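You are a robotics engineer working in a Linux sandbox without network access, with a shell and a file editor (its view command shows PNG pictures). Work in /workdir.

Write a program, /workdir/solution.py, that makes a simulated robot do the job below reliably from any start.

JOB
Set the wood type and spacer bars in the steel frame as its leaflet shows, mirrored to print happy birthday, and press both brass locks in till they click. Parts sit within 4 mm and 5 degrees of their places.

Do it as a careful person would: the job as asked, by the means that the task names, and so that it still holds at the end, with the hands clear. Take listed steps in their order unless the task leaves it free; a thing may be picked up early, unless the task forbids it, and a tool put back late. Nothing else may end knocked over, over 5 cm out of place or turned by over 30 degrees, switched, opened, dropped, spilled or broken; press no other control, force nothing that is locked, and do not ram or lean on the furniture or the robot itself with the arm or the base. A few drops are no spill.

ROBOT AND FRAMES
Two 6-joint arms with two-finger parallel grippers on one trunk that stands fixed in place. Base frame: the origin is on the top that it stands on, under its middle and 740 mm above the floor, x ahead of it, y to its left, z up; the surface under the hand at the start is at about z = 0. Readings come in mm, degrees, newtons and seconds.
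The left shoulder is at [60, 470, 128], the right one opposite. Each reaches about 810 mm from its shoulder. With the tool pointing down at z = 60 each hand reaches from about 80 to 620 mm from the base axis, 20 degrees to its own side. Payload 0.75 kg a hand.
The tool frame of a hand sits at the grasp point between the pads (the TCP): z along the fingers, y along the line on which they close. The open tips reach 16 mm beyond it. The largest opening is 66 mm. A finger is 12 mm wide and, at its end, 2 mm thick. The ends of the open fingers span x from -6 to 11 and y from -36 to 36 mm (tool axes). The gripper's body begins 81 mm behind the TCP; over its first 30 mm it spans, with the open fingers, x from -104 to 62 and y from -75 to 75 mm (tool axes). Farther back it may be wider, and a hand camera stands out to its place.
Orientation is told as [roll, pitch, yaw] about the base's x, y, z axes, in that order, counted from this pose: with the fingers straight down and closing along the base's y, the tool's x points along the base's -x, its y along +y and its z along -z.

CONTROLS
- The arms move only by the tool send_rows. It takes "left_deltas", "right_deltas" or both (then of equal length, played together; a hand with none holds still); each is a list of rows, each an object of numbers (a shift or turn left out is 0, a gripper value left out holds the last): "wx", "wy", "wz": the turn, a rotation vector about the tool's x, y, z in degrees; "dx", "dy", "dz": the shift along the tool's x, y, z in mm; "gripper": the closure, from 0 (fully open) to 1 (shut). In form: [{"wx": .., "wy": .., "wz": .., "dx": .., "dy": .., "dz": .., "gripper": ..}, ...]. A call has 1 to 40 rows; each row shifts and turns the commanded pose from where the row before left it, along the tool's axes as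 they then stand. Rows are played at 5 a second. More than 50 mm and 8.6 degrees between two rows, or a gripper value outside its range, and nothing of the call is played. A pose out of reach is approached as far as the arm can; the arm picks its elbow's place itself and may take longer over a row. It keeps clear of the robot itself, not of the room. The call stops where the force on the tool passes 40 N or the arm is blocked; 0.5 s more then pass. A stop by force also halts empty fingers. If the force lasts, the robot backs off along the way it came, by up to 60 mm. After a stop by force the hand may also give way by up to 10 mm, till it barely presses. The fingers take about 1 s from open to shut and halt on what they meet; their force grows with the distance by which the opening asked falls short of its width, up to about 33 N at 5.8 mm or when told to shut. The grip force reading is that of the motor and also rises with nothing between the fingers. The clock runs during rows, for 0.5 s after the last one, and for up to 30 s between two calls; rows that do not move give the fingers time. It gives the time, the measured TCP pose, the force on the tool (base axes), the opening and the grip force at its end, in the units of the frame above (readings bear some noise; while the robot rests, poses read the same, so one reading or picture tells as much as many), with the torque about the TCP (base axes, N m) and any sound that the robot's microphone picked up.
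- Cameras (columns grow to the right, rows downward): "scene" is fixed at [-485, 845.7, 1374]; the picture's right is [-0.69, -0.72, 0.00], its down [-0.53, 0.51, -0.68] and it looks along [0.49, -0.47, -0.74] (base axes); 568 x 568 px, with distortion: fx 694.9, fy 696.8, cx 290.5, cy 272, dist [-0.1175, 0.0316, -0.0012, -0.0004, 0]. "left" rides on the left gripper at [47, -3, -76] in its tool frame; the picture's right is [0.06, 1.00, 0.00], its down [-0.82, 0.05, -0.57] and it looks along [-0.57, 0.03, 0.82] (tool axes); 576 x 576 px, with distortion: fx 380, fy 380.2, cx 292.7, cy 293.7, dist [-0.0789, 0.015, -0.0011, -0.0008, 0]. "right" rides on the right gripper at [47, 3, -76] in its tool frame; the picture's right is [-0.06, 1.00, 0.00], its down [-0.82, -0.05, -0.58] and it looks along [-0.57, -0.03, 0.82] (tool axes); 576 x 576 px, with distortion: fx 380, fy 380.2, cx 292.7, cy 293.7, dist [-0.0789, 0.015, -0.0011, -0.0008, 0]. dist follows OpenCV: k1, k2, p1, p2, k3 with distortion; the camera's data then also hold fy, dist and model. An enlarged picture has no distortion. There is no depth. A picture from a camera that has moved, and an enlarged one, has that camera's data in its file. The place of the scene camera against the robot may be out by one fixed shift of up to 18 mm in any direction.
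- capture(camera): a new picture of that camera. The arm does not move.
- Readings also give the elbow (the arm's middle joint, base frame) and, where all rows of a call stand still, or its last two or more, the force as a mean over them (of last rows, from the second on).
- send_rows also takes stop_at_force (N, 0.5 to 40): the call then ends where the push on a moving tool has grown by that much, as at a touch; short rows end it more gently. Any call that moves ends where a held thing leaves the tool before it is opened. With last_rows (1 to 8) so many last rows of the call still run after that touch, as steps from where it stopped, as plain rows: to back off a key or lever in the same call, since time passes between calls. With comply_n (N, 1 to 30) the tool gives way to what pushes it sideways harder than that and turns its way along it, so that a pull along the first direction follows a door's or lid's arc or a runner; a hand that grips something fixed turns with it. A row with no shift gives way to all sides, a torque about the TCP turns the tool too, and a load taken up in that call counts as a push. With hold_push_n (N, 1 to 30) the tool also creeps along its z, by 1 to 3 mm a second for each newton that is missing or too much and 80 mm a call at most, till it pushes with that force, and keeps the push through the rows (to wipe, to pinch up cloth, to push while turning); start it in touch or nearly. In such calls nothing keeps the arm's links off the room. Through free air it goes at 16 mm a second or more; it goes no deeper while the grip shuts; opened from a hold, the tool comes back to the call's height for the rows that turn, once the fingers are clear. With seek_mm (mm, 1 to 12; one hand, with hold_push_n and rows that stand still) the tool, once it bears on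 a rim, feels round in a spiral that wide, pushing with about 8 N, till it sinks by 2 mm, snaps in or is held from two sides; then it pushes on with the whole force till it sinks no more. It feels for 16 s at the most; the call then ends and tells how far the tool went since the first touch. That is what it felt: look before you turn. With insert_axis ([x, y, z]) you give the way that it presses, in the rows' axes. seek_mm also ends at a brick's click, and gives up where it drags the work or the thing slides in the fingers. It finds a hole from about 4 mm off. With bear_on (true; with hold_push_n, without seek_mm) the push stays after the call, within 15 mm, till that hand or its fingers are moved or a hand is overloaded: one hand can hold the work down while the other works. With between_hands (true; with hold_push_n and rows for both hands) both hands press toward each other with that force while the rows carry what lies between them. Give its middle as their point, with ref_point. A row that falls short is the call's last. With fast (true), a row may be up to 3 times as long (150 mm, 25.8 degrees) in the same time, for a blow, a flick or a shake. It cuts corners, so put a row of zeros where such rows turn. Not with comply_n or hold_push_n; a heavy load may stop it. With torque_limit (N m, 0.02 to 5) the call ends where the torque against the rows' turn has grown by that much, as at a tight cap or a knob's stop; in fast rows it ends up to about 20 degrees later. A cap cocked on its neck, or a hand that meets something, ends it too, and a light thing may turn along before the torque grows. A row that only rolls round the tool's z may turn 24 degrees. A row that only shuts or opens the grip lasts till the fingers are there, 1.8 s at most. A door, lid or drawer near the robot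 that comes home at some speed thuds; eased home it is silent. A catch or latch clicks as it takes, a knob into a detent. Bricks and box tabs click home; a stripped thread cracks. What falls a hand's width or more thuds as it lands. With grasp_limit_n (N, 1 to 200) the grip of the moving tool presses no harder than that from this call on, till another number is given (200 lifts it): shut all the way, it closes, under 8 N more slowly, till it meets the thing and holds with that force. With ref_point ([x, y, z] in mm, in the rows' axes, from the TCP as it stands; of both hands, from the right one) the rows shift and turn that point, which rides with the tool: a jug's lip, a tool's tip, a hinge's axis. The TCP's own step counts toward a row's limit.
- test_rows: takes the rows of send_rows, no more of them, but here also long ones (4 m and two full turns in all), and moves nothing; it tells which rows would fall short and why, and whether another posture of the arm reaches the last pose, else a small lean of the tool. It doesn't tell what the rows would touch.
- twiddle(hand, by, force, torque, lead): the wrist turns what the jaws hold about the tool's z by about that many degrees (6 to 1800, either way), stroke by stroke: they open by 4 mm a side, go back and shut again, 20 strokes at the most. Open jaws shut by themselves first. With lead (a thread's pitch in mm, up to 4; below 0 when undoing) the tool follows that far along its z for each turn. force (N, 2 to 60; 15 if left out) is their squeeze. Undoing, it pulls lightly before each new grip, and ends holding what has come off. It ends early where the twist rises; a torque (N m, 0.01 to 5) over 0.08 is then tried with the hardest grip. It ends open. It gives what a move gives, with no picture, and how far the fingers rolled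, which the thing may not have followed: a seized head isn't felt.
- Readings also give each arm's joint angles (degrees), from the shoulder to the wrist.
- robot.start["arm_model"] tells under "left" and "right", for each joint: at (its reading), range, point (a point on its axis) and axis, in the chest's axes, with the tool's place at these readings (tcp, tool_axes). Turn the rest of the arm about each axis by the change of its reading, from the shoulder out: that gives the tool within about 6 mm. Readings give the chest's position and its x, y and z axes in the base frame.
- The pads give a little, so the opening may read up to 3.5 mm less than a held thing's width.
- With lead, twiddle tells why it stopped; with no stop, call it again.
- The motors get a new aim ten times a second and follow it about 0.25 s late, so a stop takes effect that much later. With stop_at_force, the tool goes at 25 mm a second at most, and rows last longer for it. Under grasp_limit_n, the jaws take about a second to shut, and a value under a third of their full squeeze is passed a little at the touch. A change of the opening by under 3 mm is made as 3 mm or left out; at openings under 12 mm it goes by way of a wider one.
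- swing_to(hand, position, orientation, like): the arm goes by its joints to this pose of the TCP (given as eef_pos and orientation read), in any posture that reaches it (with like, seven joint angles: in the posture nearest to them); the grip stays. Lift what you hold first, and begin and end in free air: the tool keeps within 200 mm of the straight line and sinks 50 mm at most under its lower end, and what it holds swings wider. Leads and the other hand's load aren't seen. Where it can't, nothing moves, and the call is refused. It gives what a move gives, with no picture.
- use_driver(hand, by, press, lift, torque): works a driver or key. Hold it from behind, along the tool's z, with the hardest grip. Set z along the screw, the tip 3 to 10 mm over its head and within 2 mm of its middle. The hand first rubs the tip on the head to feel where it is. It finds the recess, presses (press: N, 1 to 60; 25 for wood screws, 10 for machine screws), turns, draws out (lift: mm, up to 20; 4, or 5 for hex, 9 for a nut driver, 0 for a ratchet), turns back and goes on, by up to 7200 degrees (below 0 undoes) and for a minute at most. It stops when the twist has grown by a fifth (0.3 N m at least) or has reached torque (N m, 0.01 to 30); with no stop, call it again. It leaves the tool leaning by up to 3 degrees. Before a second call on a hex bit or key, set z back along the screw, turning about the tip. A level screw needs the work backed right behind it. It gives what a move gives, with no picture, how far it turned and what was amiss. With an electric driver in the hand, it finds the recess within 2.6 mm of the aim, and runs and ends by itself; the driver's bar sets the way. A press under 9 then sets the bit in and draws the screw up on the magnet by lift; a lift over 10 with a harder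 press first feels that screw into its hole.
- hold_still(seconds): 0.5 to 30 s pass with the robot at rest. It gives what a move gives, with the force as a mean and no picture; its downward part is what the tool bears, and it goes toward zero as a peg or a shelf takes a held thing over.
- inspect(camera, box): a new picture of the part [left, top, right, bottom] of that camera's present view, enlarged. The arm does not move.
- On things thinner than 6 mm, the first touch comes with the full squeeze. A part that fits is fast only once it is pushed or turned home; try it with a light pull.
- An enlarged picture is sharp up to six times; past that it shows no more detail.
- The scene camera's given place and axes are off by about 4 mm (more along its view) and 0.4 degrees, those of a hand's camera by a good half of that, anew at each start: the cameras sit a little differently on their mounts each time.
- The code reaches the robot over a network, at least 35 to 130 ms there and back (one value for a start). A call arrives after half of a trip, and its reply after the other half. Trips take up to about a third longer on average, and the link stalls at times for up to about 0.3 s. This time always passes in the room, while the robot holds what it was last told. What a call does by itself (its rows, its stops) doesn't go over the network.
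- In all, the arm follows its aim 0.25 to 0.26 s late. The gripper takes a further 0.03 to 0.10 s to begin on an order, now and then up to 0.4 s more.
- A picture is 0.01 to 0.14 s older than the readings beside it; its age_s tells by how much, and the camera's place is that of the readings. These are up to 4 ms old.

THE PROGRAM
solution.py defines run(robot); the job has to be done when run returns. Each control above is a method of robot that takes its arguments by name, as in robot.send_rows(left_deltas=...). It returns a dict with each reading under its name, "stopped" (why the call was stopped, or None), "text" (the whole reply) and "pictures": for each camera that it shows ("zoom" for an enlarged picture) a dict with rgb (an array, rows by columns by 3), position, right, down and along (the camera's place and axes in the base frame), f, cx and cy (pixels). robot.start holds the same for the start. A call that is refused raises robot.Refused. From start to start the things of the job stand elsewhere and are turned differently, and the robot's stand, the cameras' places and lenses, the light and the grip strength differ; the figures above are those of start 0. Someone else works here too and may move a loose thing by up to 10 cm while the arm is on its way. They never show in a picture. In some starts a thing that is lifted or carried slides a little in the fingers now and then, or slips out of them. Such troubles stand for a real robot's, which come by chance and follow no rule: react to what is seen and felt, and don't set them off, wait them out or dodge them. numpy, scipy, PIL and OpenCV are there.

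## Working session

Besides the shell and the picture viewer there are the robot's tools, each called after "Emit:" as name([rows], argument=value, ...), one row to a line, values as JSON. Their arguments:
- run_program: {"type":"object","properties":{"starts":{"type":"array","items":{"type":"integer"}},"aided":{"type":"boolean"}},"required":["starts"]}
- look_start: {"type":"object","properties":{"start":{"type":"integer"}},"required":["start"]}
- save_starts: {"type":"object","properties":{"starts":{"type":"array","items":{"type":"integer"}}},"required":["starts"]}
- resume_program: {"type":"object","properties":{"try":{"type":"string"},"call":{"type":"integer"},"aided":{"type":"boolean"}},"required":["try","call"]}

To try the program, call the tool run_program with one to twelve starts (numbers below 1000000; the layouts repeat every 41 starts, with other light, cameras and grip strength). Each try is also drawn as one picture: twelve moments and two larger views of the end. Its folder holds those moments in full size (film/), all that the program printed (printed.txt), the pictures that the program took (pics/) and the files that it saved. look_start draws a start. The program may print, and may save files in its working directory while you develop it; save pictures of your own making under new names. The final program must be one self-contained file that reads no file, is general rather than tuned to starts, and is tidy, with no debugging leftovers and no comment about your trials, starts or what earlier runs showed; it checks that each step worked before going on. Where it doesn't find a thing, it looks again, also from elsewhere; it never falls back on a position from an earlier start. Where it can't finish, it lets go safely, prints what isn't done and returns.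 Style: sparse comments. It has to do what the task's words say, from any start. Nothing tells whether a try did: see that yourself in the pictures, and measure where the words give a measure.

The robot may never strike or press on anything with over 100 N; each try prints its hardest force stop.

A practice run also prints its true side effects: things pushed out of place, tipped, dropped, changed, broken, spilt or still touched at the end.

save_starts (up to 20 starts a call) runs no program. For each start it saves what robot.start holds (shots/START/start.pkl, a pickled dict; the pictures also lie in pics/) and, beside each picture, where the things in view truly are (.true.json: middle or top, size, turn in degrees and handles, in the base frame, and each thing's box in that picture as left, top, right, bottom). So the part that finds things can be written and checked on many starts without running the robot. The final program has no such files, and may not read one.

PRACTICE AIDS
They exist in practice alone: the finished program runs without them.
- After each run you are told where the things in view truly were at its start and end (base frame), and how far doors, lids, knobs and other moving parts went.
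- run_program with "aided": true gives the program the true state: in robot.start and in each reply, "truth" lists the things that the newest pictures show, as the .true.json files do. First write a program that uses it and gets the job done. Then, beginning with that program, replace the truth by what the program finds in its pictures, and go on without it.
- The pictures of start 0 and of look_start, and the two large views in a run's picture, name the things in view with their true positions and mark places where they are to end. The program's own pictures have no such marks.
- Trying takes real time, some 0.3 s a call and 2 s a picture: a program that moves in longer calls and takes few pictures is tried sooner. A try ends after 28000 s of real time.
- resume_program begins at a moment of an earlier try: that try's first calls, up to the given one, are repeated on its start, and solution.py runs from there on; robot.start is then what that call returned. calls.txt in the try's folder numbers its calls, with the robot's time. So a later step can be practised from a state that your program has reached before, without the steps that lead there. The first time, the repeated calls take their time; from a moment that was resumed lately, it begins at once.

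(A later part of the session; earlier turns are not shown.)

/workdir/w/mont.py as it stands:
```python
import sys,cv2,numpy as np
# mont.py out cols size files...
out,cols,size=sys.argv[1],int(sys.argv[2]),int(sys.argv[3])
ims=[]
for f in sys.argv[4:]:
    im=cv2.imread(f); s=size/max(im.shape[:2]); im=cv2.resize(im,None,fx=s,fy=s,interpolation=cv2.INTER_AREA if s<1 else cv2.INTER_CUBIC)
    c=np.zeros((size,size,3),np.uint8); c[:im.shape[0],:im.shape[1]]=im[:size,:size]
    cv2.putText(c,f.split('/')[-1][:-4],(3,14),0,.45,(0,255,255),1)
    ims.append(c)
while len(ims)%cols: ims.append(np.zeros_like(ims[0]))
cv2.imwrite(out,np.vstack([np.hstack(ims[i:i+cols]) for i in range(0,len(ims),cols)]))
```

View /workdir/w/a.png

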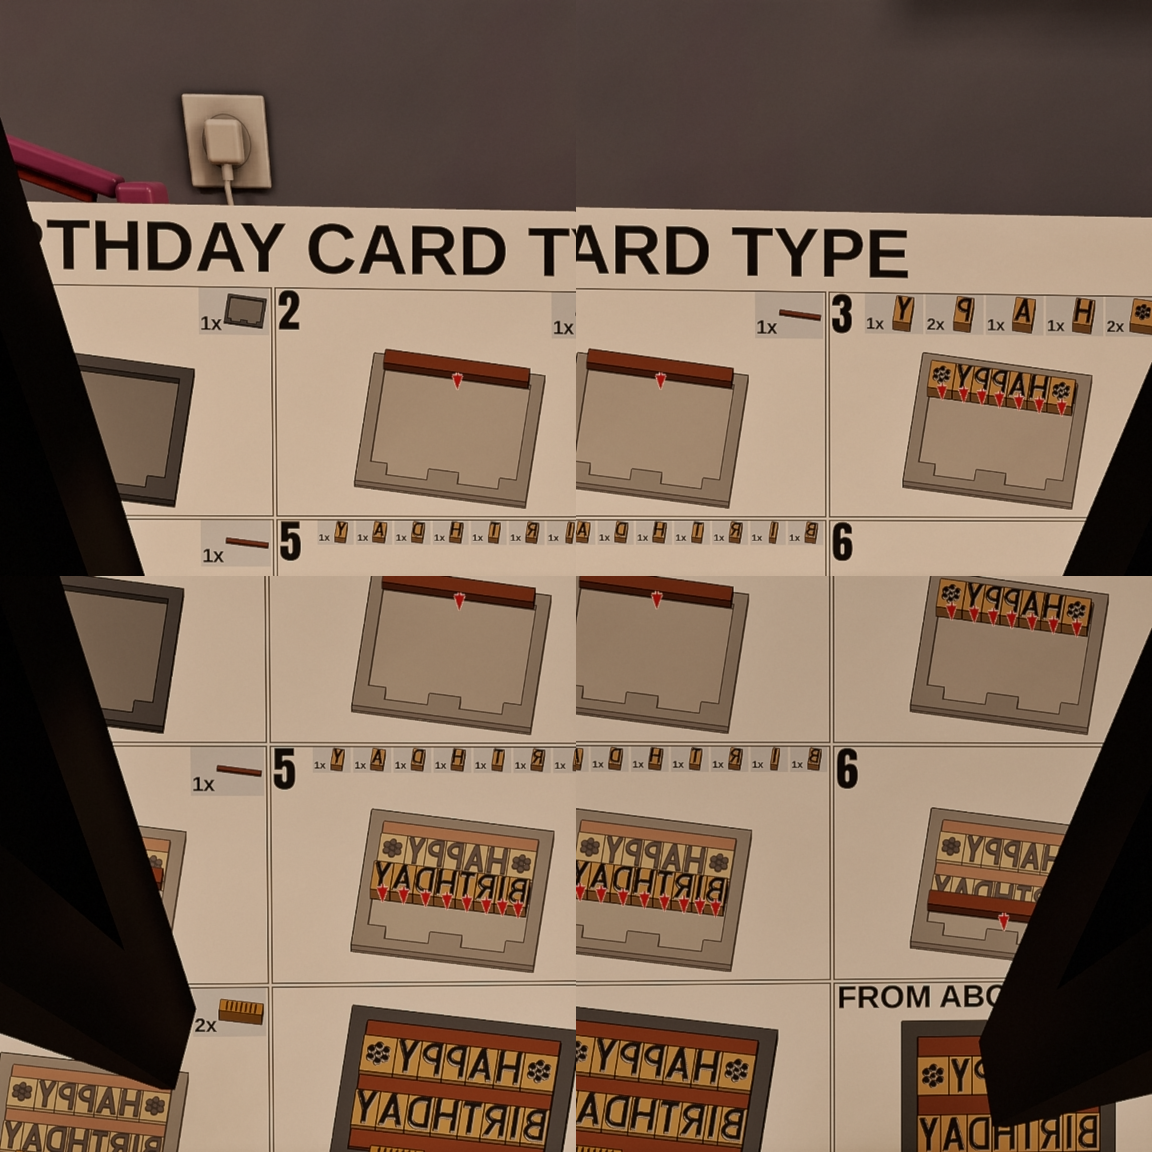

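View /workdir/runs/005_start0/film.png

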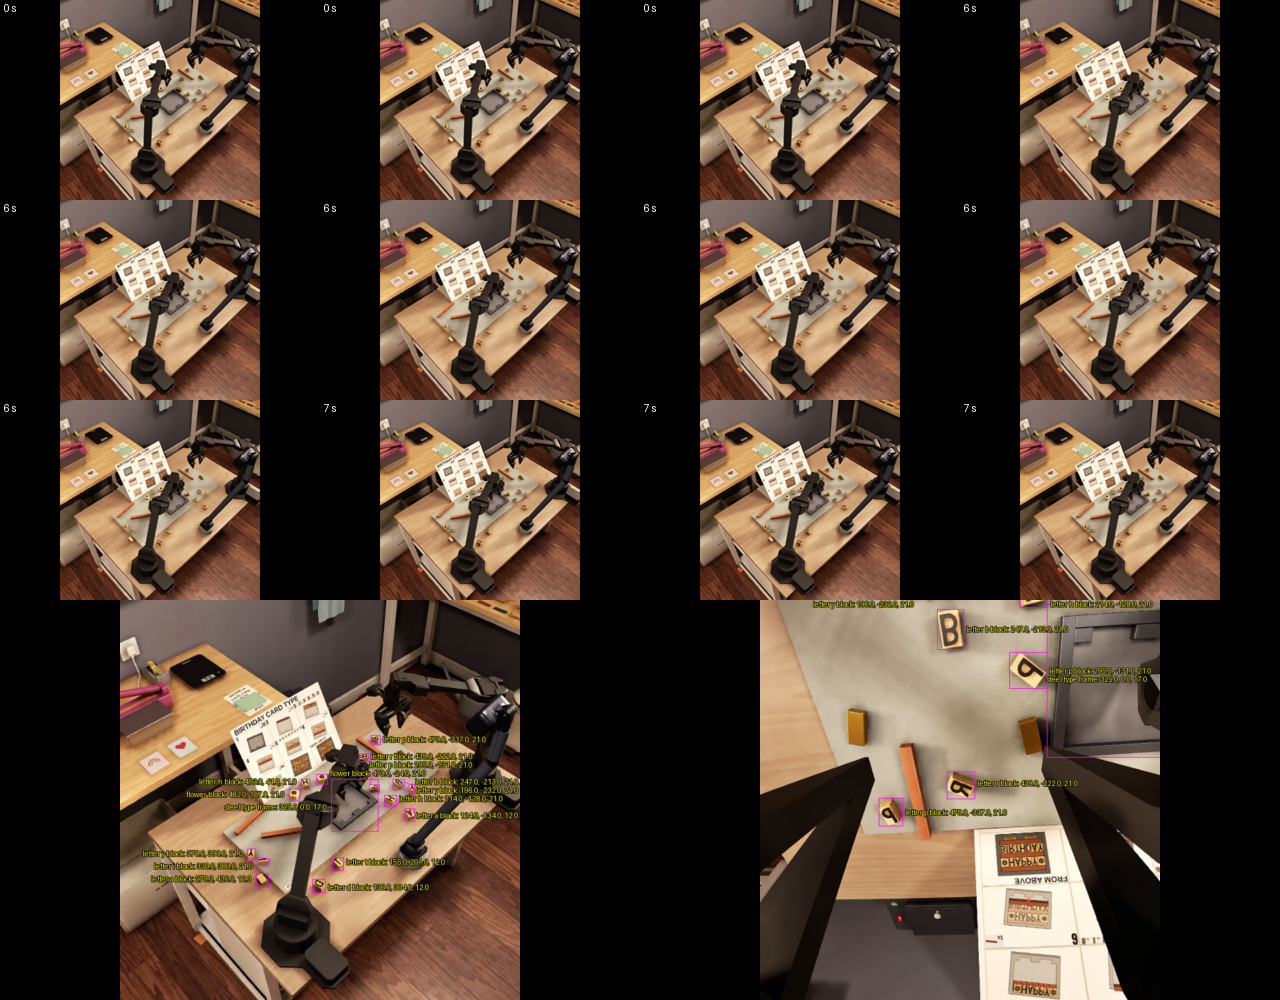

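```bash
cd /workdir; python3 w/mont.py w/a.png 2 576 runs/005_start0/pics/002_left.png runs/005_start0/pics/008_left.png runs/005_start0/pics/011_left.png runs/005_start0/pics/012_zoom.png; head -40 runs/005_start0/printed.txt
```

```text
[380.   0. 230.] t: 1.6
left_eef_pos: [379.6, 3.4, 231.7]
left_orientation: [0.2, -24.7, -0.1]
left_wrist_force: [-2.9, 4.7, -0.8]
left_torque: [0.02, 0.03, -0.02]
left_opening: 66.0
left_grip_force: 0.1
left_joint angles: [63.2, 40.0, 0.0, 31.8, -22.1, 96.2, 58.4]
left_elbow: [168.0, 257.1, 320.1]
right_eef_pos: [293.1, -197.6, 274.0]
right_orientation: [-0.9, 0.9, 0.2]
right_wrist_force: [0.4, -1.4, -0.1]
right_torque: [0.02, -0.02, -0.02]
right_opening: 66.0
right_grip_force: 0.1
right_joint angles: [49.4, 1.4, 0.0, 79.6, 0.1, 100.3, 49.1]
right_elbow: [103.0, -418.9, 426.9]
left joints allow a turn about the tool's z of: [230.0, -110.0]
chest position: [-0.1, -0.1, 128.1]
chest axes: [[1.0, 0.0, 0.0], [0.0, 1.0, 0.0], [0.0, 0.0, 1.0]] []
2.44 times; it has an f, cx and cy of its own {'position': array([303.4,  -0. , 280. ]), 'right': array([-0.0539,  0.9983, -0.022 ]), 'down': array([0.499 , 0.0459, 0.8654]), 'along': array([ 0.8649,  0.0357, -0.5007]), 'f': 926.1, 'cx': 483.7, 'cy': 233.3, 'age_s': 0.034, 'rgb': (576, 576, 3)}
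2.44 times; it has an f, cx and cy of its own {'position': array([303.4,  -0. , 280. ]), 'right': array([-0.054 ,  0.9983, -0.0221]), 'down': array([0.4987, 0.0461, 0.8656]), 'along': array([ 0.8651,  0.0357, -0.5004]), 'f': 925.4, 'cx': 105.1, 'cy': 233.3, 'age_s': 0.028, 'rgb': (576, 576, 3)}
2.33 times; it has an f, cx and cy of its own {'position': array([303.4,  -0. , 280. ]), 'right': array([-0.054 ,  0.9983, -0.0222]), 'down': array([0.4986, 0.0462, 0.8656]), 'along': array([ 0.8651,  0.0357, -0.5003]), 'f': 884.4, 'cx': 480.3, 'cy': -108.0, 'age_s': 0.041, 'rgb': (576, 576, 3)}
2.32 times; it has an f, cx and cy of its own {'position': array([303.4,  -0. , 280. ]), 'right': array([-0.054 ,  0.9983, -0.0222]), 'down': array([0.4985, 0.0462, 0.8656]), 'along': array([ 0.8652,  0.0357, -0.5003]), 'f': 883.1, 'cx': 107.6, 'cy': -107.9, 'age_s': 0.045, 'rgb': (576, 576, 3)}
[290.   0. 130.] t: 4.8
left_eef_pos: [291.8, -5.2, 117.2]
left_orientation: [1.2, 29.9, 0.4]
left_wrist_force: [3.4, -3.8, -0.1]
left_torque: [0.04, 0.0, 0.01]
left_opening: 66.0
left_grip_force: 0.1
left_joint angles: [55.3, 59.2, 0.0, 19.3, 26.9, 117.7, 64.6]
left_elbow: [224.2, 233.0, 231.0]
right_eef_pos: [293.2, -197.5, 274.1]
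right_orientation: [-0.8, 0.8, 0.2]
right_wrist_force: [-0.8, -0.4, -1.7]
right_torque: [0.06, -0.03, 0.01]
right_opening: 66.0
right_grip_force: 0.1
right_joint angles: [49.4, 1.4, 0.0, 79.5, 0.1, 100.3, 49.1]
```

View /workdir/w/a.png

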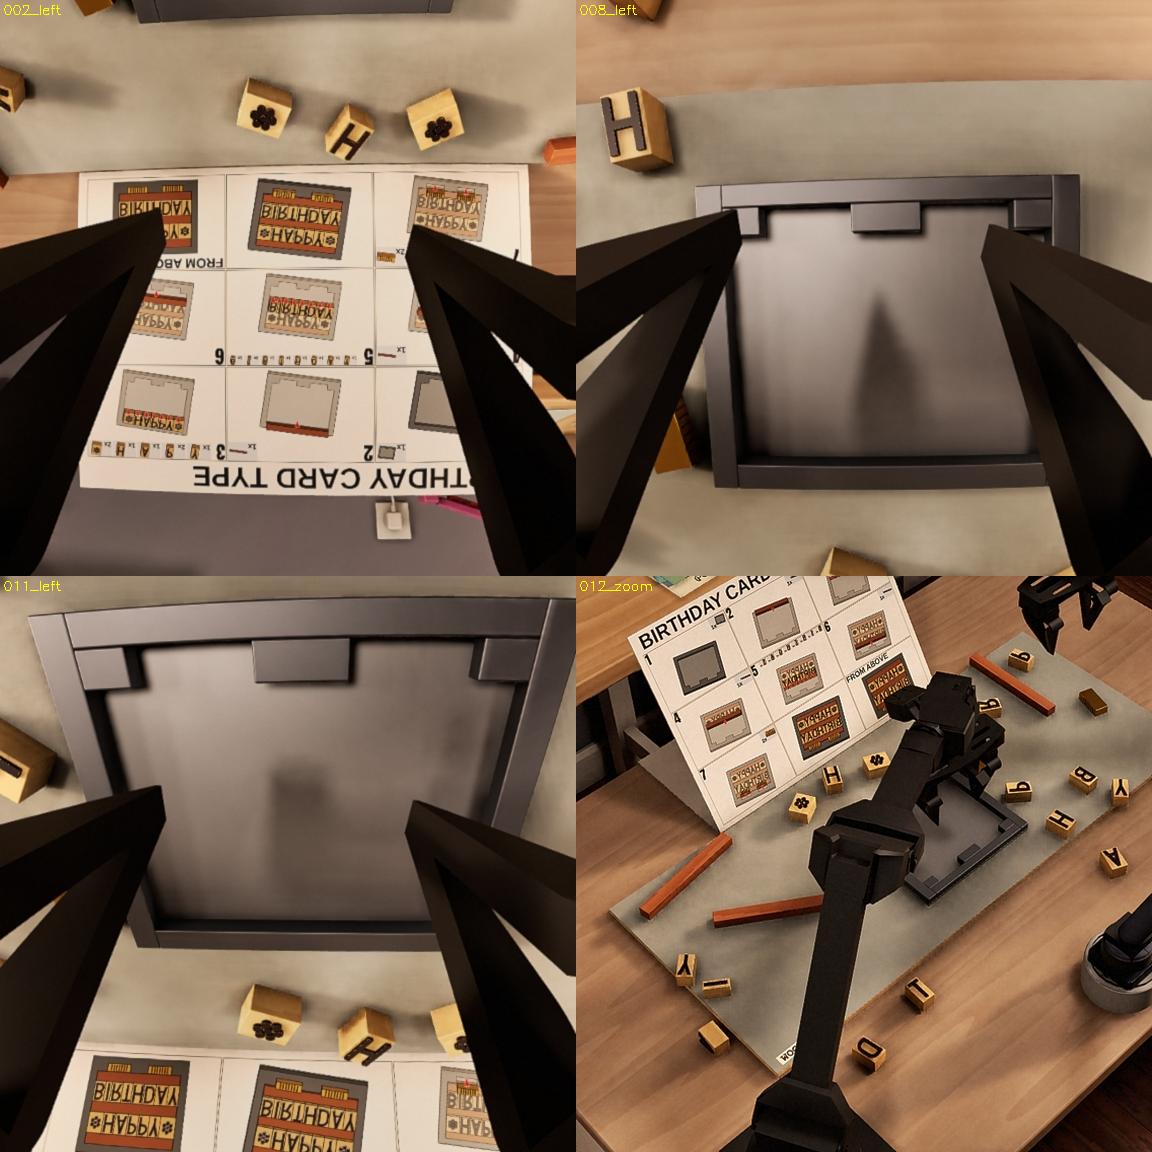

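```bash
cd /workdir; cat > w/base.py <<'E'
import numpy as np, cv2, pickle
from scipy.spatial.transform import Rotation as Rot
np.set_printoptions(precision=2,suppress=True,linewidth=200)
R0=np.diag([-1.,1,-1])
def rot(o): return Rot.from_euler('xyz',o,degrees=True).as_matrix()@R0
class Arm:
    def __init__(s,robot,h):
        s.robot=robot;s.h=h;s.r=robot.start
        s.p=np.array(s.r[h+'_eef_pos'],float);s.R=rot(s.r[h+'_orientation'])
    def go(s,p,R=None,g=None,step=30,still=0,quiet=False,**kw):
        p=np.array(p,float);R=s.R if R is None else R
        rv=Rot.from_matrix(s.R.T@R).as_rotvec(degrees=True)
        n=int(max(np.linalg.norm(p-s.p)/step,np.linalg.norm(rv)/7))+1
        rows=[]
        for i in range(n):
            Ri=s.R@Rot.from_rotvec(rv*i/n,degrees=True).as_matrix()
            d=Ri.T@(p-s.p)/n
            rows.append(dict(dx=d[0],dy=d[1],dz=d[2],wx=rv[0]/n,wy=rv[1]/n,wz=rv[2]/n))
        if g is not None: rows[0]['gripper']=g
        rows+=[dict(dx=0)]*still
        r=s.robot.send_rows(**{s.h+'_deltas':rows},**kw)
        s.p=p;s.R=R;s.r=r
        if not quiet: s.say()
        return r
    def say(s):
        r=s.r;h=s.h
        print(h[0],'t%.1f'%r['t'],'cmd',s.p,'err',np.array(r[h+'_eef_pos'])-s.p,'ori',r[h+'_orientation'],'F',r[h+'_wrist_force'],'op',r[h+'_opening'],r[h+'_grip_force'],r['stopped'] or '')
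E
cat w/base.py > solution.py; cat >> solution.py <<'E'
def run(robot):
    L=Arm(robot,'left');Rr=Arm(robot,'right')
    L.go([300,250,220],rot([0,0,0]))
    Rr.go([440,-120,130],rot([0,-20,0]))
    robot.capture(camera='right')
    robot.inspect(camera='right',box=[180,150,400,370])
    Rr.go([350,-330,80],rot([0,0,0]))
    robot.capture(camera='right')
    Rr.go([350,-330,80],rot([0,0,80]))
    robot.capture(camera='right')
    Rr.go([370,-120,80],rot([0,0,0]))
    robot.capture(camera='right')
    Rr.go([300,-250,220],rot([0,0,0]))
    L.go([325,0,80],rot([0,0,90]))
    robot.capture(camera='left')
    for i in range(3): L.go(L.p)
    for ax in range(3):
        for sg in (1,-1,-1,1):
            for i in range(4):
                d=np.zeros(3);d[ax]=sg*1.5
                L.go(L.p+d)
    L.go(L.p,g=1,still=6)
    robot.capture(camera='left')
    L.go(L.p,g=.5,still=6)
    robot.capture(camera='left')
    robot.inspect(camera='scene',box=[240,170,400,330])
E
```

```text
(no output)
```

Emit:
run_program(starts=[0])

```text
start 0: the program ran to its end; ended at 62 s after 69 calls; force stops 0; side effects: none; picture: runs/006_start0/film.png
truly, at the start (base frame, mm): steel type frame middle [325.0, 0.0, 17.0], turned -90.0 degrees; flower block middle [470.0, -24.0, 21.0], turned 157.0 degrees; letter h block middle [214.0, -128.0, 21.0], turned -82.0 degrees; letter a block middle [279.0, 426.0, 12.0], turned -93.0 degrees; letter p block middle [479.0, -337.0, 21.0], turned 104.0 degrees; letter p block middle [295.0, -131.0, 21.0], turned 142.0 degrees; letter y block middle [196.0, -232.0, 21.0], turned 42.0 degrees; flower block middle [482.0, 107.0, 21.0], turned -151.0 degrees; letter b block middle [247.0, -213.0, 21.0], turned -87.0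 degrees; letter i block middle [330.0, 380.0, 21.0], turned -34.0 degrees; letter r block middle [439.0, -222.0, 21.0], turned 151.0 degrees; letter t block middle [155.0, 201.0, 12.0], turned -92.0 degrees; letter h block middle [493.0, 41.0, 21.0], turned 61.0 degrees; letter d block middle [136.0, 304.0, 12.0], turned -80.0 degrees; letter a block middle [124.0, -134.0, 12.0], turned 67.0 degrees; letter y block middle [378.0, 390.0, 21.0], turned 46.0 degrees
truly, at the end (base frame, mm): steel type frame middle [325.0, 0.0, 17.0], turned -90.0 degrees; flower block middle [470.0, -24.0, 21.0], turned 157.0 degrees; letter h block middle [214.0, -128.0, 21.0], turned -82.0 degrees; letter a block middle [279.0, 426.0, 12.0], turned -93.0 degrees; letter p block middle [479.0, -337.0, 21.0], turned 104.0 degrees; letter p block middle [295.0, -131.0, 21.0], turned 142.0 degrees; letter y block middle [196.0, -232.0, 21.0], turned 42.0 degrees; flower block middle [482.0, 107.0, 21.0], turned -151.0 degrees; letter b block middle [247.0, -213.0, 21.0], turned -87.0 degrees; letter i block middle [330.0, 380.0, 21.0], turned -34.0 degrees; letter r block middle [439.0, -222.0, 21.0], turned 151.0 degrees; letter t block middle [155.0, 201.0, 12.0], turned -92.0 degrees; letter h block middle [493.0, 41.0, 21.0], turned 61.0 degrees; letter d block middle [136.0, 304.0, 12.0], turned -80.0 degrees; letter a block middle [124.0, -134.0, 12.0], turned 67.0 degrees; letter y block middle [378.0, 390.0, 21.0], turned 46.0 degrees
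 2.9 2.2] ori [-0.2, 0.1, 89.9] F [-2.7, 4.3, -0.1] op 66.0 0.1 
l t41.6 cmd [325.  -6.  80.] err [3.  2.7 2.3] ori [-0.2, 0.1, 89.9] F [-1.8, 5.1, -1.2] op 66.0 0.1 
l t42.4 cmd [325.   -4.5  80. ] err [3.5 0.4 2.1] ori [-0.3, 0.3, 90.0] F [1.2, -1.9, 1.6] op 66.0 0.0 
l t43.1 cmd [325.  -3.  80.] err [ 2.9 -0.7  1. ] ori [-0.3, 0.2, 90.0] F [1.4, -2.9, 0.9] op 66.0 0.0 
l t43.9 cmd [325.   -1.5  80. ] err [ 2.2 -0.4 -2.6] ori [0.0, -0.2, 90.0] F [1.7, -3.6, 0.4] op 66.0 0.1 
l t44.7 cmd [325.   0.  80.] err [ 1.5 -1.  -4.9] ori [0.1, -0.4, 90.0] F [2.6, -3.1, 0.2] op 66.0 0.1 
l t45.4 cmd [325.    0.   81.5] err [ 1.2 -0.3 -7.4] ori [0.1, -0.6, 90.0] F [2.9, -4.1, -0.9] op 66.0 0.0 
l t46.2 cmd [325.   0.  83.] err [ 0.7  0.7 -8.7] ori [0.3, -0.8, 90.0] F [1.4, -2.5, -0.3] op 66.0 0.1 
l t47.0 cmd [325.    0.   84.5] err [  0.4   1.3 -10.1] ori [0.4, -1.0, 90.0] F [-0.2, -1.4, -0.3] op 66.0 0.0 
l t47.7 cmd [325.   0.  86.] err [  0.3   1.4 -11.4] ori [0.4, -1.0, 90.0] F [1.6, -2.5, -1.3] op 66.0 0.0 
l t48.5 cmd [325.    0.   84.5] err [ 0.3  1.4 -9.7] ori [0.4, -1.0, 90.0] F [2.0, -4.7, -1.1] op 66.0 0.1 
l t49.2 cmd [325.   0.  83.] err [ 0.7  0.7 -8. ] ori [0.3, -0.8, 90.0] F [2.2, -3.8, 0.0] op 66.0 0.1 
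l t50.0 cmd [325.    0.   81.5] err [ 0.9  0.2 -6.4] ori [0.2, -0.6, 90.0] F [1.3, -3.2, -0.3] op 66.0 0.1 
l t50.8 cmd [325.   0.  80.] err [ 1.2 -0.  -5.4] ori [0.1, -0.5, 90.0] F [1.7, -4.2, 0.1] op 66.0 0.0 
l t51.5 cmd [325.    0.   78.5] err [ 1.4 -0.3 -4.4] ori [0.1, -0.4, 90.0] F [2.2, -4.4, -0.7] op 66.0 0.1 
l t52.3 cmd [325.   0.  77.] err [ 0.9  0.4 -4.9] ori [0.1, -0.4, 90.0] F [1.1, -3.1, 0.1] op 66.0 0.1 
l t53.1 cmd [325.    0.   75.5] err [ 1.1 -0.  -3.9] ori [0.0, -0.3, 90.0] F [2.3, -3.2, 0.3] op 66.0 0.1 
l t53.8 cmd [325.   0.  74.] err [ 1.7 -0.7 -2.5] ori [-0.1, -0.2, 90.0] F [1.4, -2.6, -0.1] op 66.0 0.1 
l t54.6 cmd [325.    0.   75.5] err [ 1.7 -0.6 -4.1] ori [-0.1, -0.2, 90.0] F [2.5, -3.1, 0.5] op 66.0 0.1 
l t55.4 cmd [325.   0.  77.] err [ 0.8  0.4 -5.5] ori [0.1, -0.5, 90.0] F [-1.0, 0.1, 0.0] op 66.0 0.1 
l t56.1 cmd [325.    0.   78.5] err [ 0.6  0.7 -6.8] ori [0.2, -0.6, 90.0] F [-0.3, 0.3, 0.0] op 66.0 0.1 
l t56.9 cmd [325.   0.  80.] err [ 0.4  1.2 -8.3] ori [0.2, -0.7, 90.0] F [0.0, 0.4, -0.8] op 66.0 0.1 
l t59.6 cmd [325.   0.  80.] err [ 0.9  0.9 -4. ] ori [0.2, -0.8, 90.0] F [0.0, 0.5, -0.4] op 0.0 23.0 
l t62.1 cmd [325.   0.  80.] err [ 1.2  0.5 -3.8] ori [0.0, -0.6, 90.0] F [0.3, -0.5, -0.5] op 32.9 0.0
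```

```bash
cd /workdir; head -42 runs/006_start0/printed.txt; ls runs/006_start0/pics/*.png; P=runs/006_start0/pics; python3 w/mont.py w/a.png 3 500 $(ls $P/*.png | grep -v 000_)
```

```text
l t1.8 cmd [300. 250. 220.] err [ 0.2 -2.5 -0.4] ori [-0.1, 0.0, -0.1] F [0.8, -2.1, 2.0] op 66.0 0.1 
r t4.0 cmd [ 440. -120.  130.] err [-3.7 -0.4  1. ] ori [-0.6, -19.3, 0.8] F [-1.7, -2.7, -0.7] op 66.0 0.1 
r t6.3 cmd [ 350. -330.   80.] err [ 1.7  3.3 -0.5] ori [0.2, 0.2, 0.0] F [2.3, 1.7, 0.4] op 66.0 0.0 
r t9.3 cmd [ 350. -330.   80.] err [ 0.5  2.7 -0.5] ori [0.2, -0.2, 79.9] F [1.6, 0.6, 0.4] op 66.0 0.1 
r t12.4 cmd [ 370. -120.   80.] err [-1.3 -3.4  1. ] ori [0.0, 0.1, 0.4] F [-2.6, -2.6, 0.9] op 66.0 0.0 
r t14.4 cmd [ 300. -250.  220.] err [ 1.1  4.2 -3.6] ori [0.0, 0.2, -0.1] F [1.5, 2.3, 0.4] op 66.0 0.0 
l t17.6 cmd [325.   0.  80.] err [0.7 4.1 0.8] ori [-0.3, 0.1, 89.5] F [-2.4, 4.9, 0.1] op 66.0 0.1 
l t18.5 cmd [325.   0.  80.] err [1.2 2.6 1. ] ori [-0.1, 0.0, 90.0] F [-1.1, 2.7, 0.8] op 66.0 0.1 
l t19.3 cmd [325.   0.  80.] err [1.2 2.5 1. ] ori [-0.2, 0.0, 90.0] F [-1.3, 3.7, 0.3] op 66.0 0.0 
l t20.0 cmd [325.   0.  80.] err [1.2 2.4 1. ] ori [-0.2, 0.0, 90.0] F [-1.4, 3.0, -0.6] op 66.0 0.0 
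l t20.8 cmd [326.5   0.   80. ] err [0.1 1.6 0.8] ori [-0.2, 0.0, 90.0] F [-2.1, 4.3, 0.1] op 66.0 0.1 
l t21.6 cmd [328.   0.  80.] err [-1.1  1.1  0.7] ori [-0.2, 0.0, 90.0] F [-2.4, 5.2, -0.7] op 66.0 0.1 
l t22.3 cmd [329.5   0.   80. ] err [-2.2  1.   0.5] ori [-0.2, 0.0, 90.0] F [-2.5, 3.6, 0.6] op 66.0 0.0 
l t23.1 cmd [331.   0.  80.] err [-3.4  0.   1.9] ori [-0.2, 0.0, 89.9] F [-2.1, 4.7, -0.4] op 66.0 0.1 
l t23.9 cmd [329.5   0.   80. ] err [-1.7 -0.1  2. ] ori [-0.2, 0.0, 89.9] F [-1.9, 4.0, -0.5] op 66.0 0.1 
l t24.6 cmd [328.   0.  80.] err [ 0.  -0.3  1.9] ori [-0.2, 0.1, 89.9] F [-0.1, -1.6, 0.8] op 66.0 0.0 
l t25.4 cmd [326.5   0.   80. ] err [ 1.6 -0.5  1.7] ori [-0.3, 0.2, 89.9] F [1.2, -1.4, 0.7] op 66.0 0.0 
l t26.2 cmd [325.   0.  80.] err [ 3.  -0.   0.4] ori [-0.2, 0.1, 89.9] F [1.4, -1.5, 0.5] op 66.0 0.2 
l t26.9 cmd [323.5   0.   80. ] err [ 4.   0.6 -0.6] ori [-0.1, -0.1, 90.0] F [2.1, -2.8, 0.3] op 66.0 0.1 
l t27.7 cmd [322.   0.  80.] err [ 4.5  1.8 -3.2] ori [0.0, -0.3, 90.1] F [1.9, -2.9, 0.0] op 66.0 0.1 
l t28.5 cmd [320.5   0.   80. ] err [ 4.6  1.1 -4.4] ori [0.0, -0.3, 90.0] F [2.6, -2.4, -0.1] op 66.0 0.1 
l t29.2 cmd [319.   0.  80.] err [ 4.4  1.5 -6.4] ori [0.1, -0.5, 90.0] F [2.3, -4.8, -0.3] op 66.0 0.1 
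l t30.1 cmd [320.5   0.   80. ] err [ 2.8  1.5 -6.3] ori [0.1, -0.6, 90.0] F [0.4, -0.8, -1.2] op 66.0 0.1 
l t30.9 cmd [322.   0.  80.] err [ 1.1  1.7 -6.1] ori [0.2, -0.6, 90.0] F [-0.5, 0.8, -0.9] op 66.0 0.0 
l t31.7 cmd [323.5   0.   80. ] err [-0.3  1.6 -5.8] ori [0.1, -0.6, 90.0] F [-1.2, 2.0, -1.1] op 66.0 0.1 
l t32.4 cmd [325.   0.  80.] err [-1.3  0.6 -3.7] ori [0.1, -0.4, 90.0] F [-1.3, 1.8, -0.2] op 66.0 0.1 
l t33.2 cmd [325.    1.5  80. ] err [-1.1 -1.2 -3.6] ori [0.0, -0.3, 90.0] F [1.2, -2.3, -0.3] op 66.0 0.1 
l t34.0 cmd [325.   3.  80.] err [-1.  -2.5 -4.4] ori [0.0, -0.3, 89.9] F [1.2, -3.5, -0.1] op 66.0 0.1 
l t34.7 cmd [325.    4.5  80. ] err [-2.2 -1.9 -8.9] ori [0.2, -0.7, 89.9] F [2.3, -4.3, 0.6] op 66.0 0.0 
l t35.5 cmd [325.   6.  80.] err [-1.7 -1.3 -8.9] ori [0.3, -0.8, 89.9] F [3.0, -4.5, 0.4] op 66.0 0.1 
l t36.3 cmd [325.    4.5  80. ] err [-1.6  0.2 -8.8] ori [0.3, -0.8, 89.9] F [0.3, -1.5, -0.5] op 66.0 0.0 
l t37.0 cmd [325.   3.  80.] err [-1.4  1.8 -7.7] ori [0.3, -0.8, 89.9] F [-1.0, 0.9, -1.2] op 66.0 0.1 
l t37.8 cmd [325.    1.5  80. ] err [-0.4  0.9 -2.4] ori [0.0, -0.3, 89.9] F [-1.2, 2.8, -0.2] op 66.0 0.0 
l t38.5 cmd [325.   0.  80.] err [1.  0.5 0.8] ori [-0.2, 0.0, 89.9] F [-2.2, 4.7, -1.1] op 66.0 0.1 
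l t39.3 cmd [325.   -1.5  80. ] err [1.5 1.3 0.7] ori [-0.2, 0.0, 89.9] F [-2.5, 4.9, -1.2] op 66.0 0.0 
l t40.1 cmd [325.  -3.  80.] err [2.2 1.8 2. ] ori [-0.2, 0.0, 89.9] F [-3.2, 4.8, -0.3] op 66.0 0.1 
l t40.8 cmd [325.   -4.5  80. ] err [2.4 2.9 2.2] ori [-0.2, 0.1, 89.9] F [-2.7, 4.3, -0.1] op 66.0 0.1 
l t41.6 cmd [325.  -6.  80.] err [3.  2.7 2.3] ori [-0.2, 0.1, 89.9] F [-1.8, 5.1, -1.2] op 66.0 0.1 
l t42.4 cmd [325.   -4.5  80. ] err [3.5 0.4 2.1] ori [-0.3, 0.3, 90.0] F [1.2, -1.9, 1.6] op 66.0 0.0 
l t43.1 cmd [325.  -3.  80.] err [ 2.9 -0.7  1. ] ori [-0.3, 0.2, 90.0] F [1.4, -2.9, 0.9] op 66.0 0.0 
l t43.9 cmd [325.   -1.5  80. ] err [ 2.2 -0.4 -2.6] ori [0.0, -0.2, 90.0] F [1.7, -3.6, 0.4] op 66.0 0.1 
l t44.7 cmd [325.   0.  80.] err [ 1.5 -1.  -4.9] ori [0.1, -0.4, 90.0] F [2.6, -3.1, 0.2] op 66.0 0.1 
runs/006_start0/pics/000_left.png
runs/006_start0/pics/000_right.png
runs/006_start0/pics/000_scene.png
runs/006_start0/pics/003_right.png
runs/006_start0/pics/004_zoom.png
runs/006_start0/pics/007_right.png
runs/006_start0/pics/009_right.png
runs/006_start0/pics/012_right.png
runs/006_start0/pics/016_left.png
runs/006_start0/pics/076_left.png
runs/006_start0/pics/079_left.png
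runs/006_start0/pics/080_zoom.png
```

View /workdir/w/a.png

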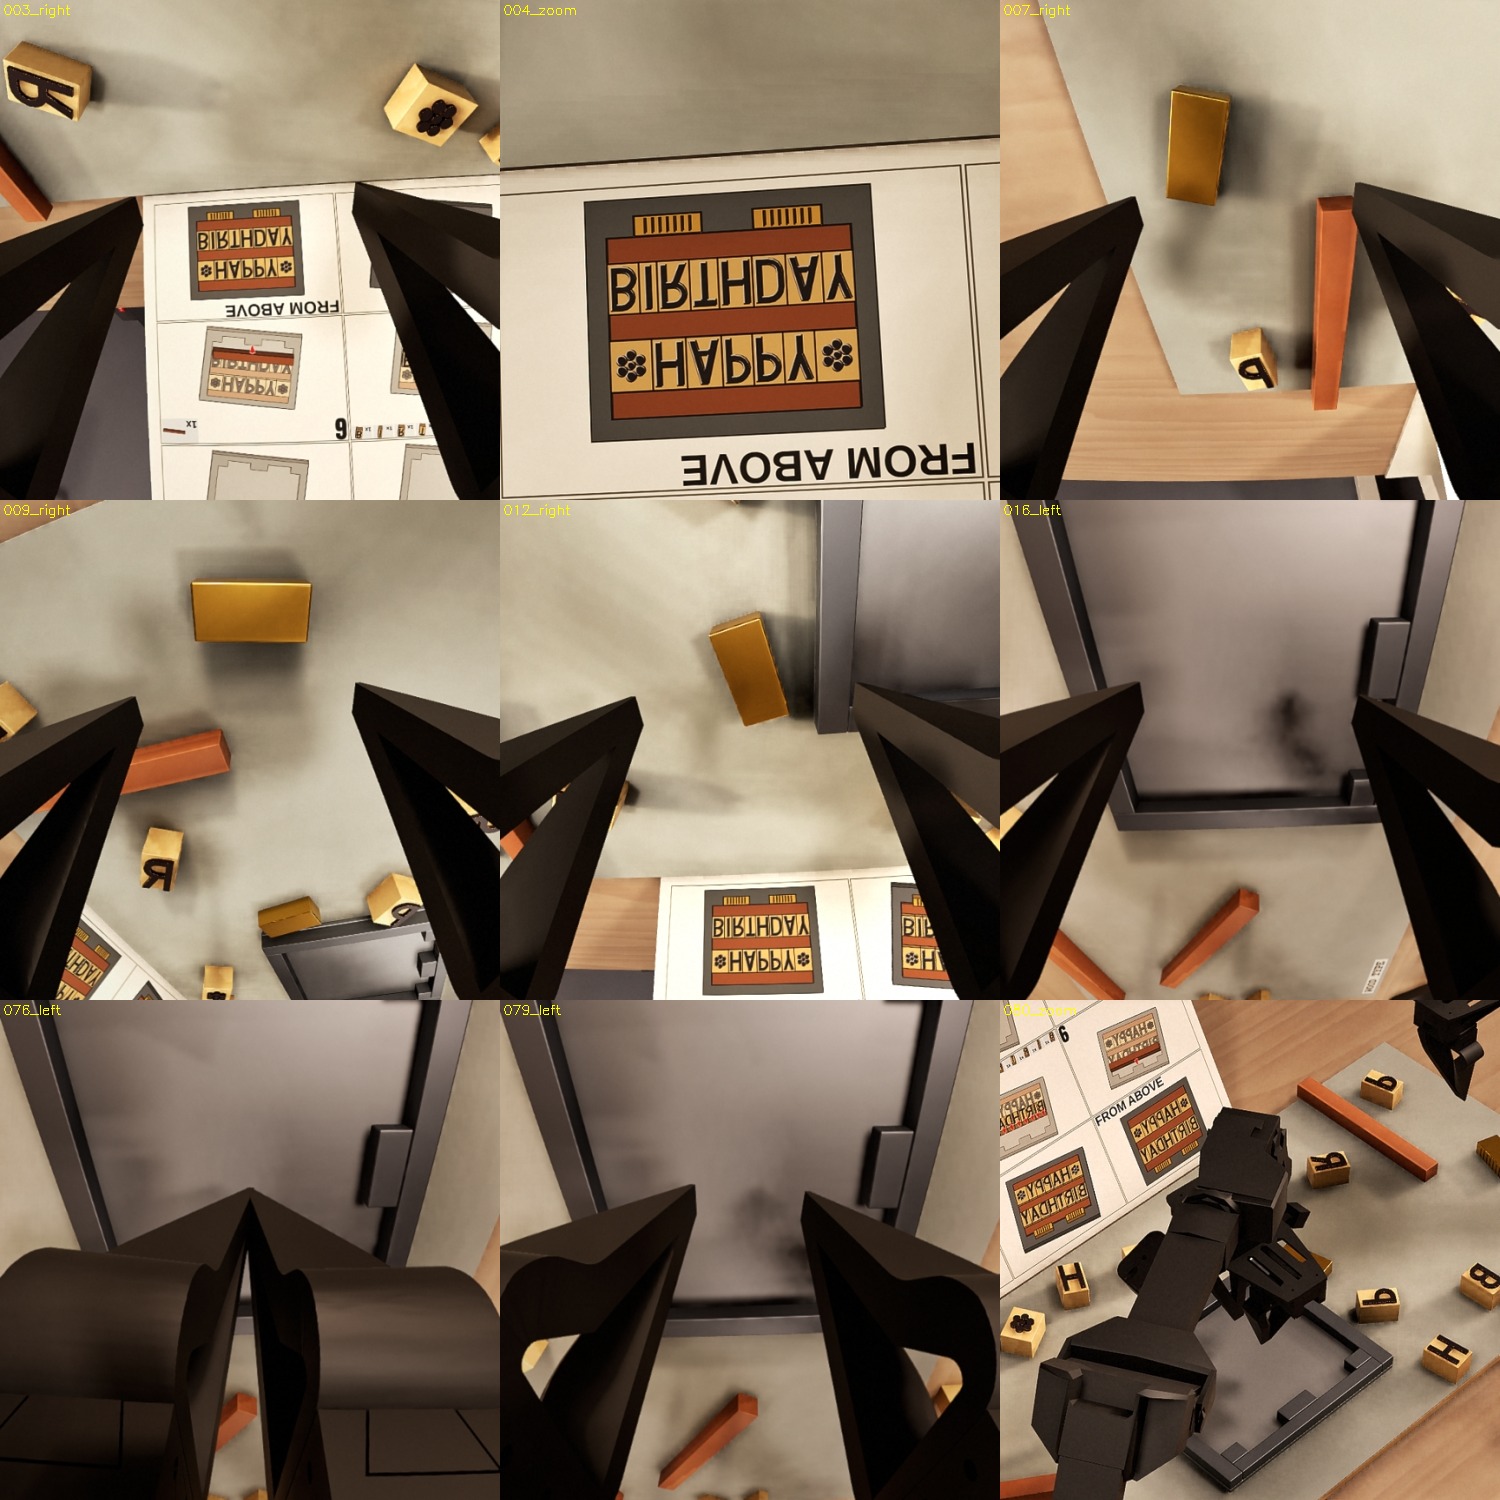

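```bash
cd /workdir; cat > w/plan.py <<'E'
import cv2,numpy as np
im=cv2.imread('runs/006_start0/pics/004_zoom.png')
g=cv2.cvtColor(im,cv2.COLOR_BGR2GRAY).astype(np.float32)
c=np.array([[584,201],[870,183],[885,428],[591,442]],float); c[:,0]-=500; c*=576/500
from scipy.ndimage import map_coordinates
lines=[]
for i in range(4):
    a,b=c[i],c[(i+1)%4]; d=(b-a)/np.linalg.norm(b-a); n=np.array([d[1],-d[0]])
    P=[]
    for t in np.linspace(.05,.95,40):
        p=a+(b-a)*t; s=np.arange(-5,5,.1); v=map_coordinates(g,[(p[1]+s*n[1]),(p[0]+s*n[0])],order=3)
        P.append(p+n*s[np.argmax(np.gradient(v))])
    P=np.array(P); m=P.mean(0); u=np.linalg.svd(P-m)[2][1]; lines.append([*u,-u@m])
C=[]
for i in range(4):
    x=np.cross(lines[i-1],lines[i]);C.append(x[:2]/x[2])
S=7
# outline stroke is centred on the true edge: about 0.4 mm
e=.35
D=np.array([[192+e,161+e],[-e,161+e],[-e,-e],[192+e,-e]])*S+20
H=cv2.getPerspectiveTransform(np.float32(C),np.float32(D))
r=cv2.warpPerspective(im,H,(192*S+40,161*S+40),flags=cv2.INTER_CUBIC)
cv2.imwrite('w/a.png',r)
gr=cv2.cvtColor(r,cv2.COLOR_BGR2GRAY).astype(float)
from scipy.signal import find_peaks
def pk(v): 
    i,_=find_peaks(-v,prominence=8); return np.round((i-20)/S,1)
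for x in (14,50,96,178): print('x',x,pk(gr[:,20+x*S-4:20+x*S+4].mean(1)))
for y in (20,33,63,72,85,114,125,143): print('y',y,pk(gr[20+y*S-3:20+y*S+3].mean(0)))
E
python3 w/plan.py
```

```text
x 14 [  0.3  15.3 134.9 160.6]
x 50 [  0.3  14.1  20.6  31.4  35.1  41.   41.4  49.3  63.   65.9  83.1  86.9
  94.7 106.9 109.3 115.6 117.6 129.4 135.1 142.3 149.1 160.6]
x 96 [  0.3   1.9  14.1  16.   31.4  34.6  37.   39.1  45.   48.7  51.1  53.4
  65.9  71.1  83.   85.   96.3  98.7 101.3 103.4 115.4 117.6 127.6 134.9
 160.7]
x 178 [  0.3  12.3  14.3  68.7 134.6 160.7]
y 20 [  0.4  14.6  16.6 177.7 190.  191.7]
y 33 [  0.3  14.   16.6  34.7  42.3  44.3  50.9  63.   69.7  77.7  83.1  88.3
 101.6 103.4 112.4 123.4 123.9 127.  129.  140.1 143.3 149.7 151.7 168.9
 178.  182.4 191.7]
y 63 [  0.4  14.   16.3  42.3  48.9  50.6  53.3  55.9  63.   65.   76.9  80.
  83.1  85.   97.1 100.1 102.  103.4 105.7 107.7 111.4 120.3 123.7 125.1
 127.  129.3 132.4 134.4 141.4 143.6 146.6 148.1 149.7 175.9 178.  189.9
 191.7]
y 72 [  0.4  14.3 177.7 191.7]
y 85 [  0.3  14.   17.   17.3  21.   32.7  34.9  36.6  45.6  56.7  58.7  64.
  71.3  78.9  80.9  86.9  98.  101.4 103.6 106.3 112.  112.7 120.4 122.7
 124.7 135.9 142.3 144.4 146.4 152.3 156.6 160.9 170.  170.7 175.7 178.
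 191.6]
y 114 [  0.3  14.   20.9  22.9  25.4  32.9  34.9  37.7  49.4  55.1  57.   58.7
  60.7  65.3  77.6  80.9  83.1  85.7  88.3  97.4 100.1 102.  103.6 105.6
 111.4 114.  116.1 122.7 125.9 131.1 138.6 141.3 144.4 146.4 148.7 151.3
 154.1 156.6 158.6 162.7 174.6 178.  190.  191.7]
y 125 [  0.3   1.9   8.7  14.4 177.7 186.9 191.6]
y 143 [ -1.9   0.3  33.1  41.6  43.6  46.1  48.6  50.6  51.4  53.6  55.7  58.4
  60.4  61.   63.6  65.4  66.4  68.4  70.7  71.6  76.7  78.9 113.3 118.6
 120.6 121.4 123.4 126.  128.7 130.6 131.6 133.6 136.  138.3 140.6 141.4
 143.4 146.  148.6 150.6 154.  158.9 184.4 191.6]
```

View /workdir/w/a.png

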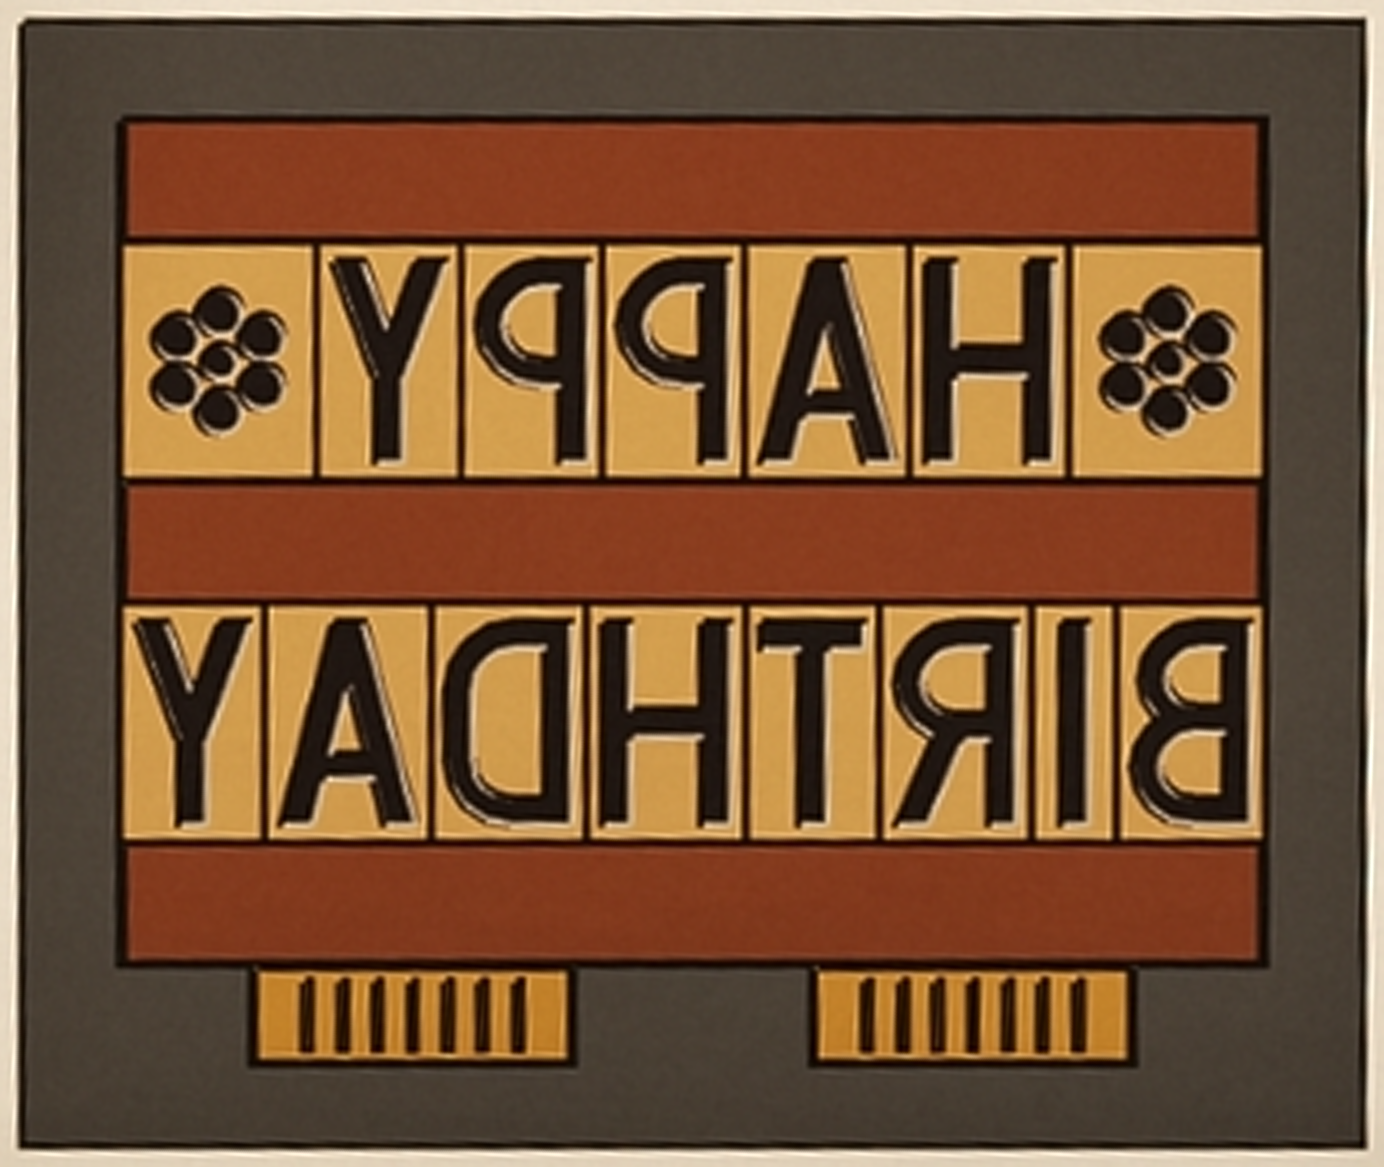

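```bash
cd /workdir; cp w/a.png w/plan.png; mkdir -p w/t; for s in 1 2 3 4 5 6 7 8 9 10 11 12 13 14 15 16 17 18 19 20 21 22 23 24 25; do cp shots/$s/pics/000_right.png w/t/s$(printf %02d $s).png; done; python3 w/mont.py w/a.png 5 300 w/t/s*.png; rm w/t/*
```

```text
(no output)
```

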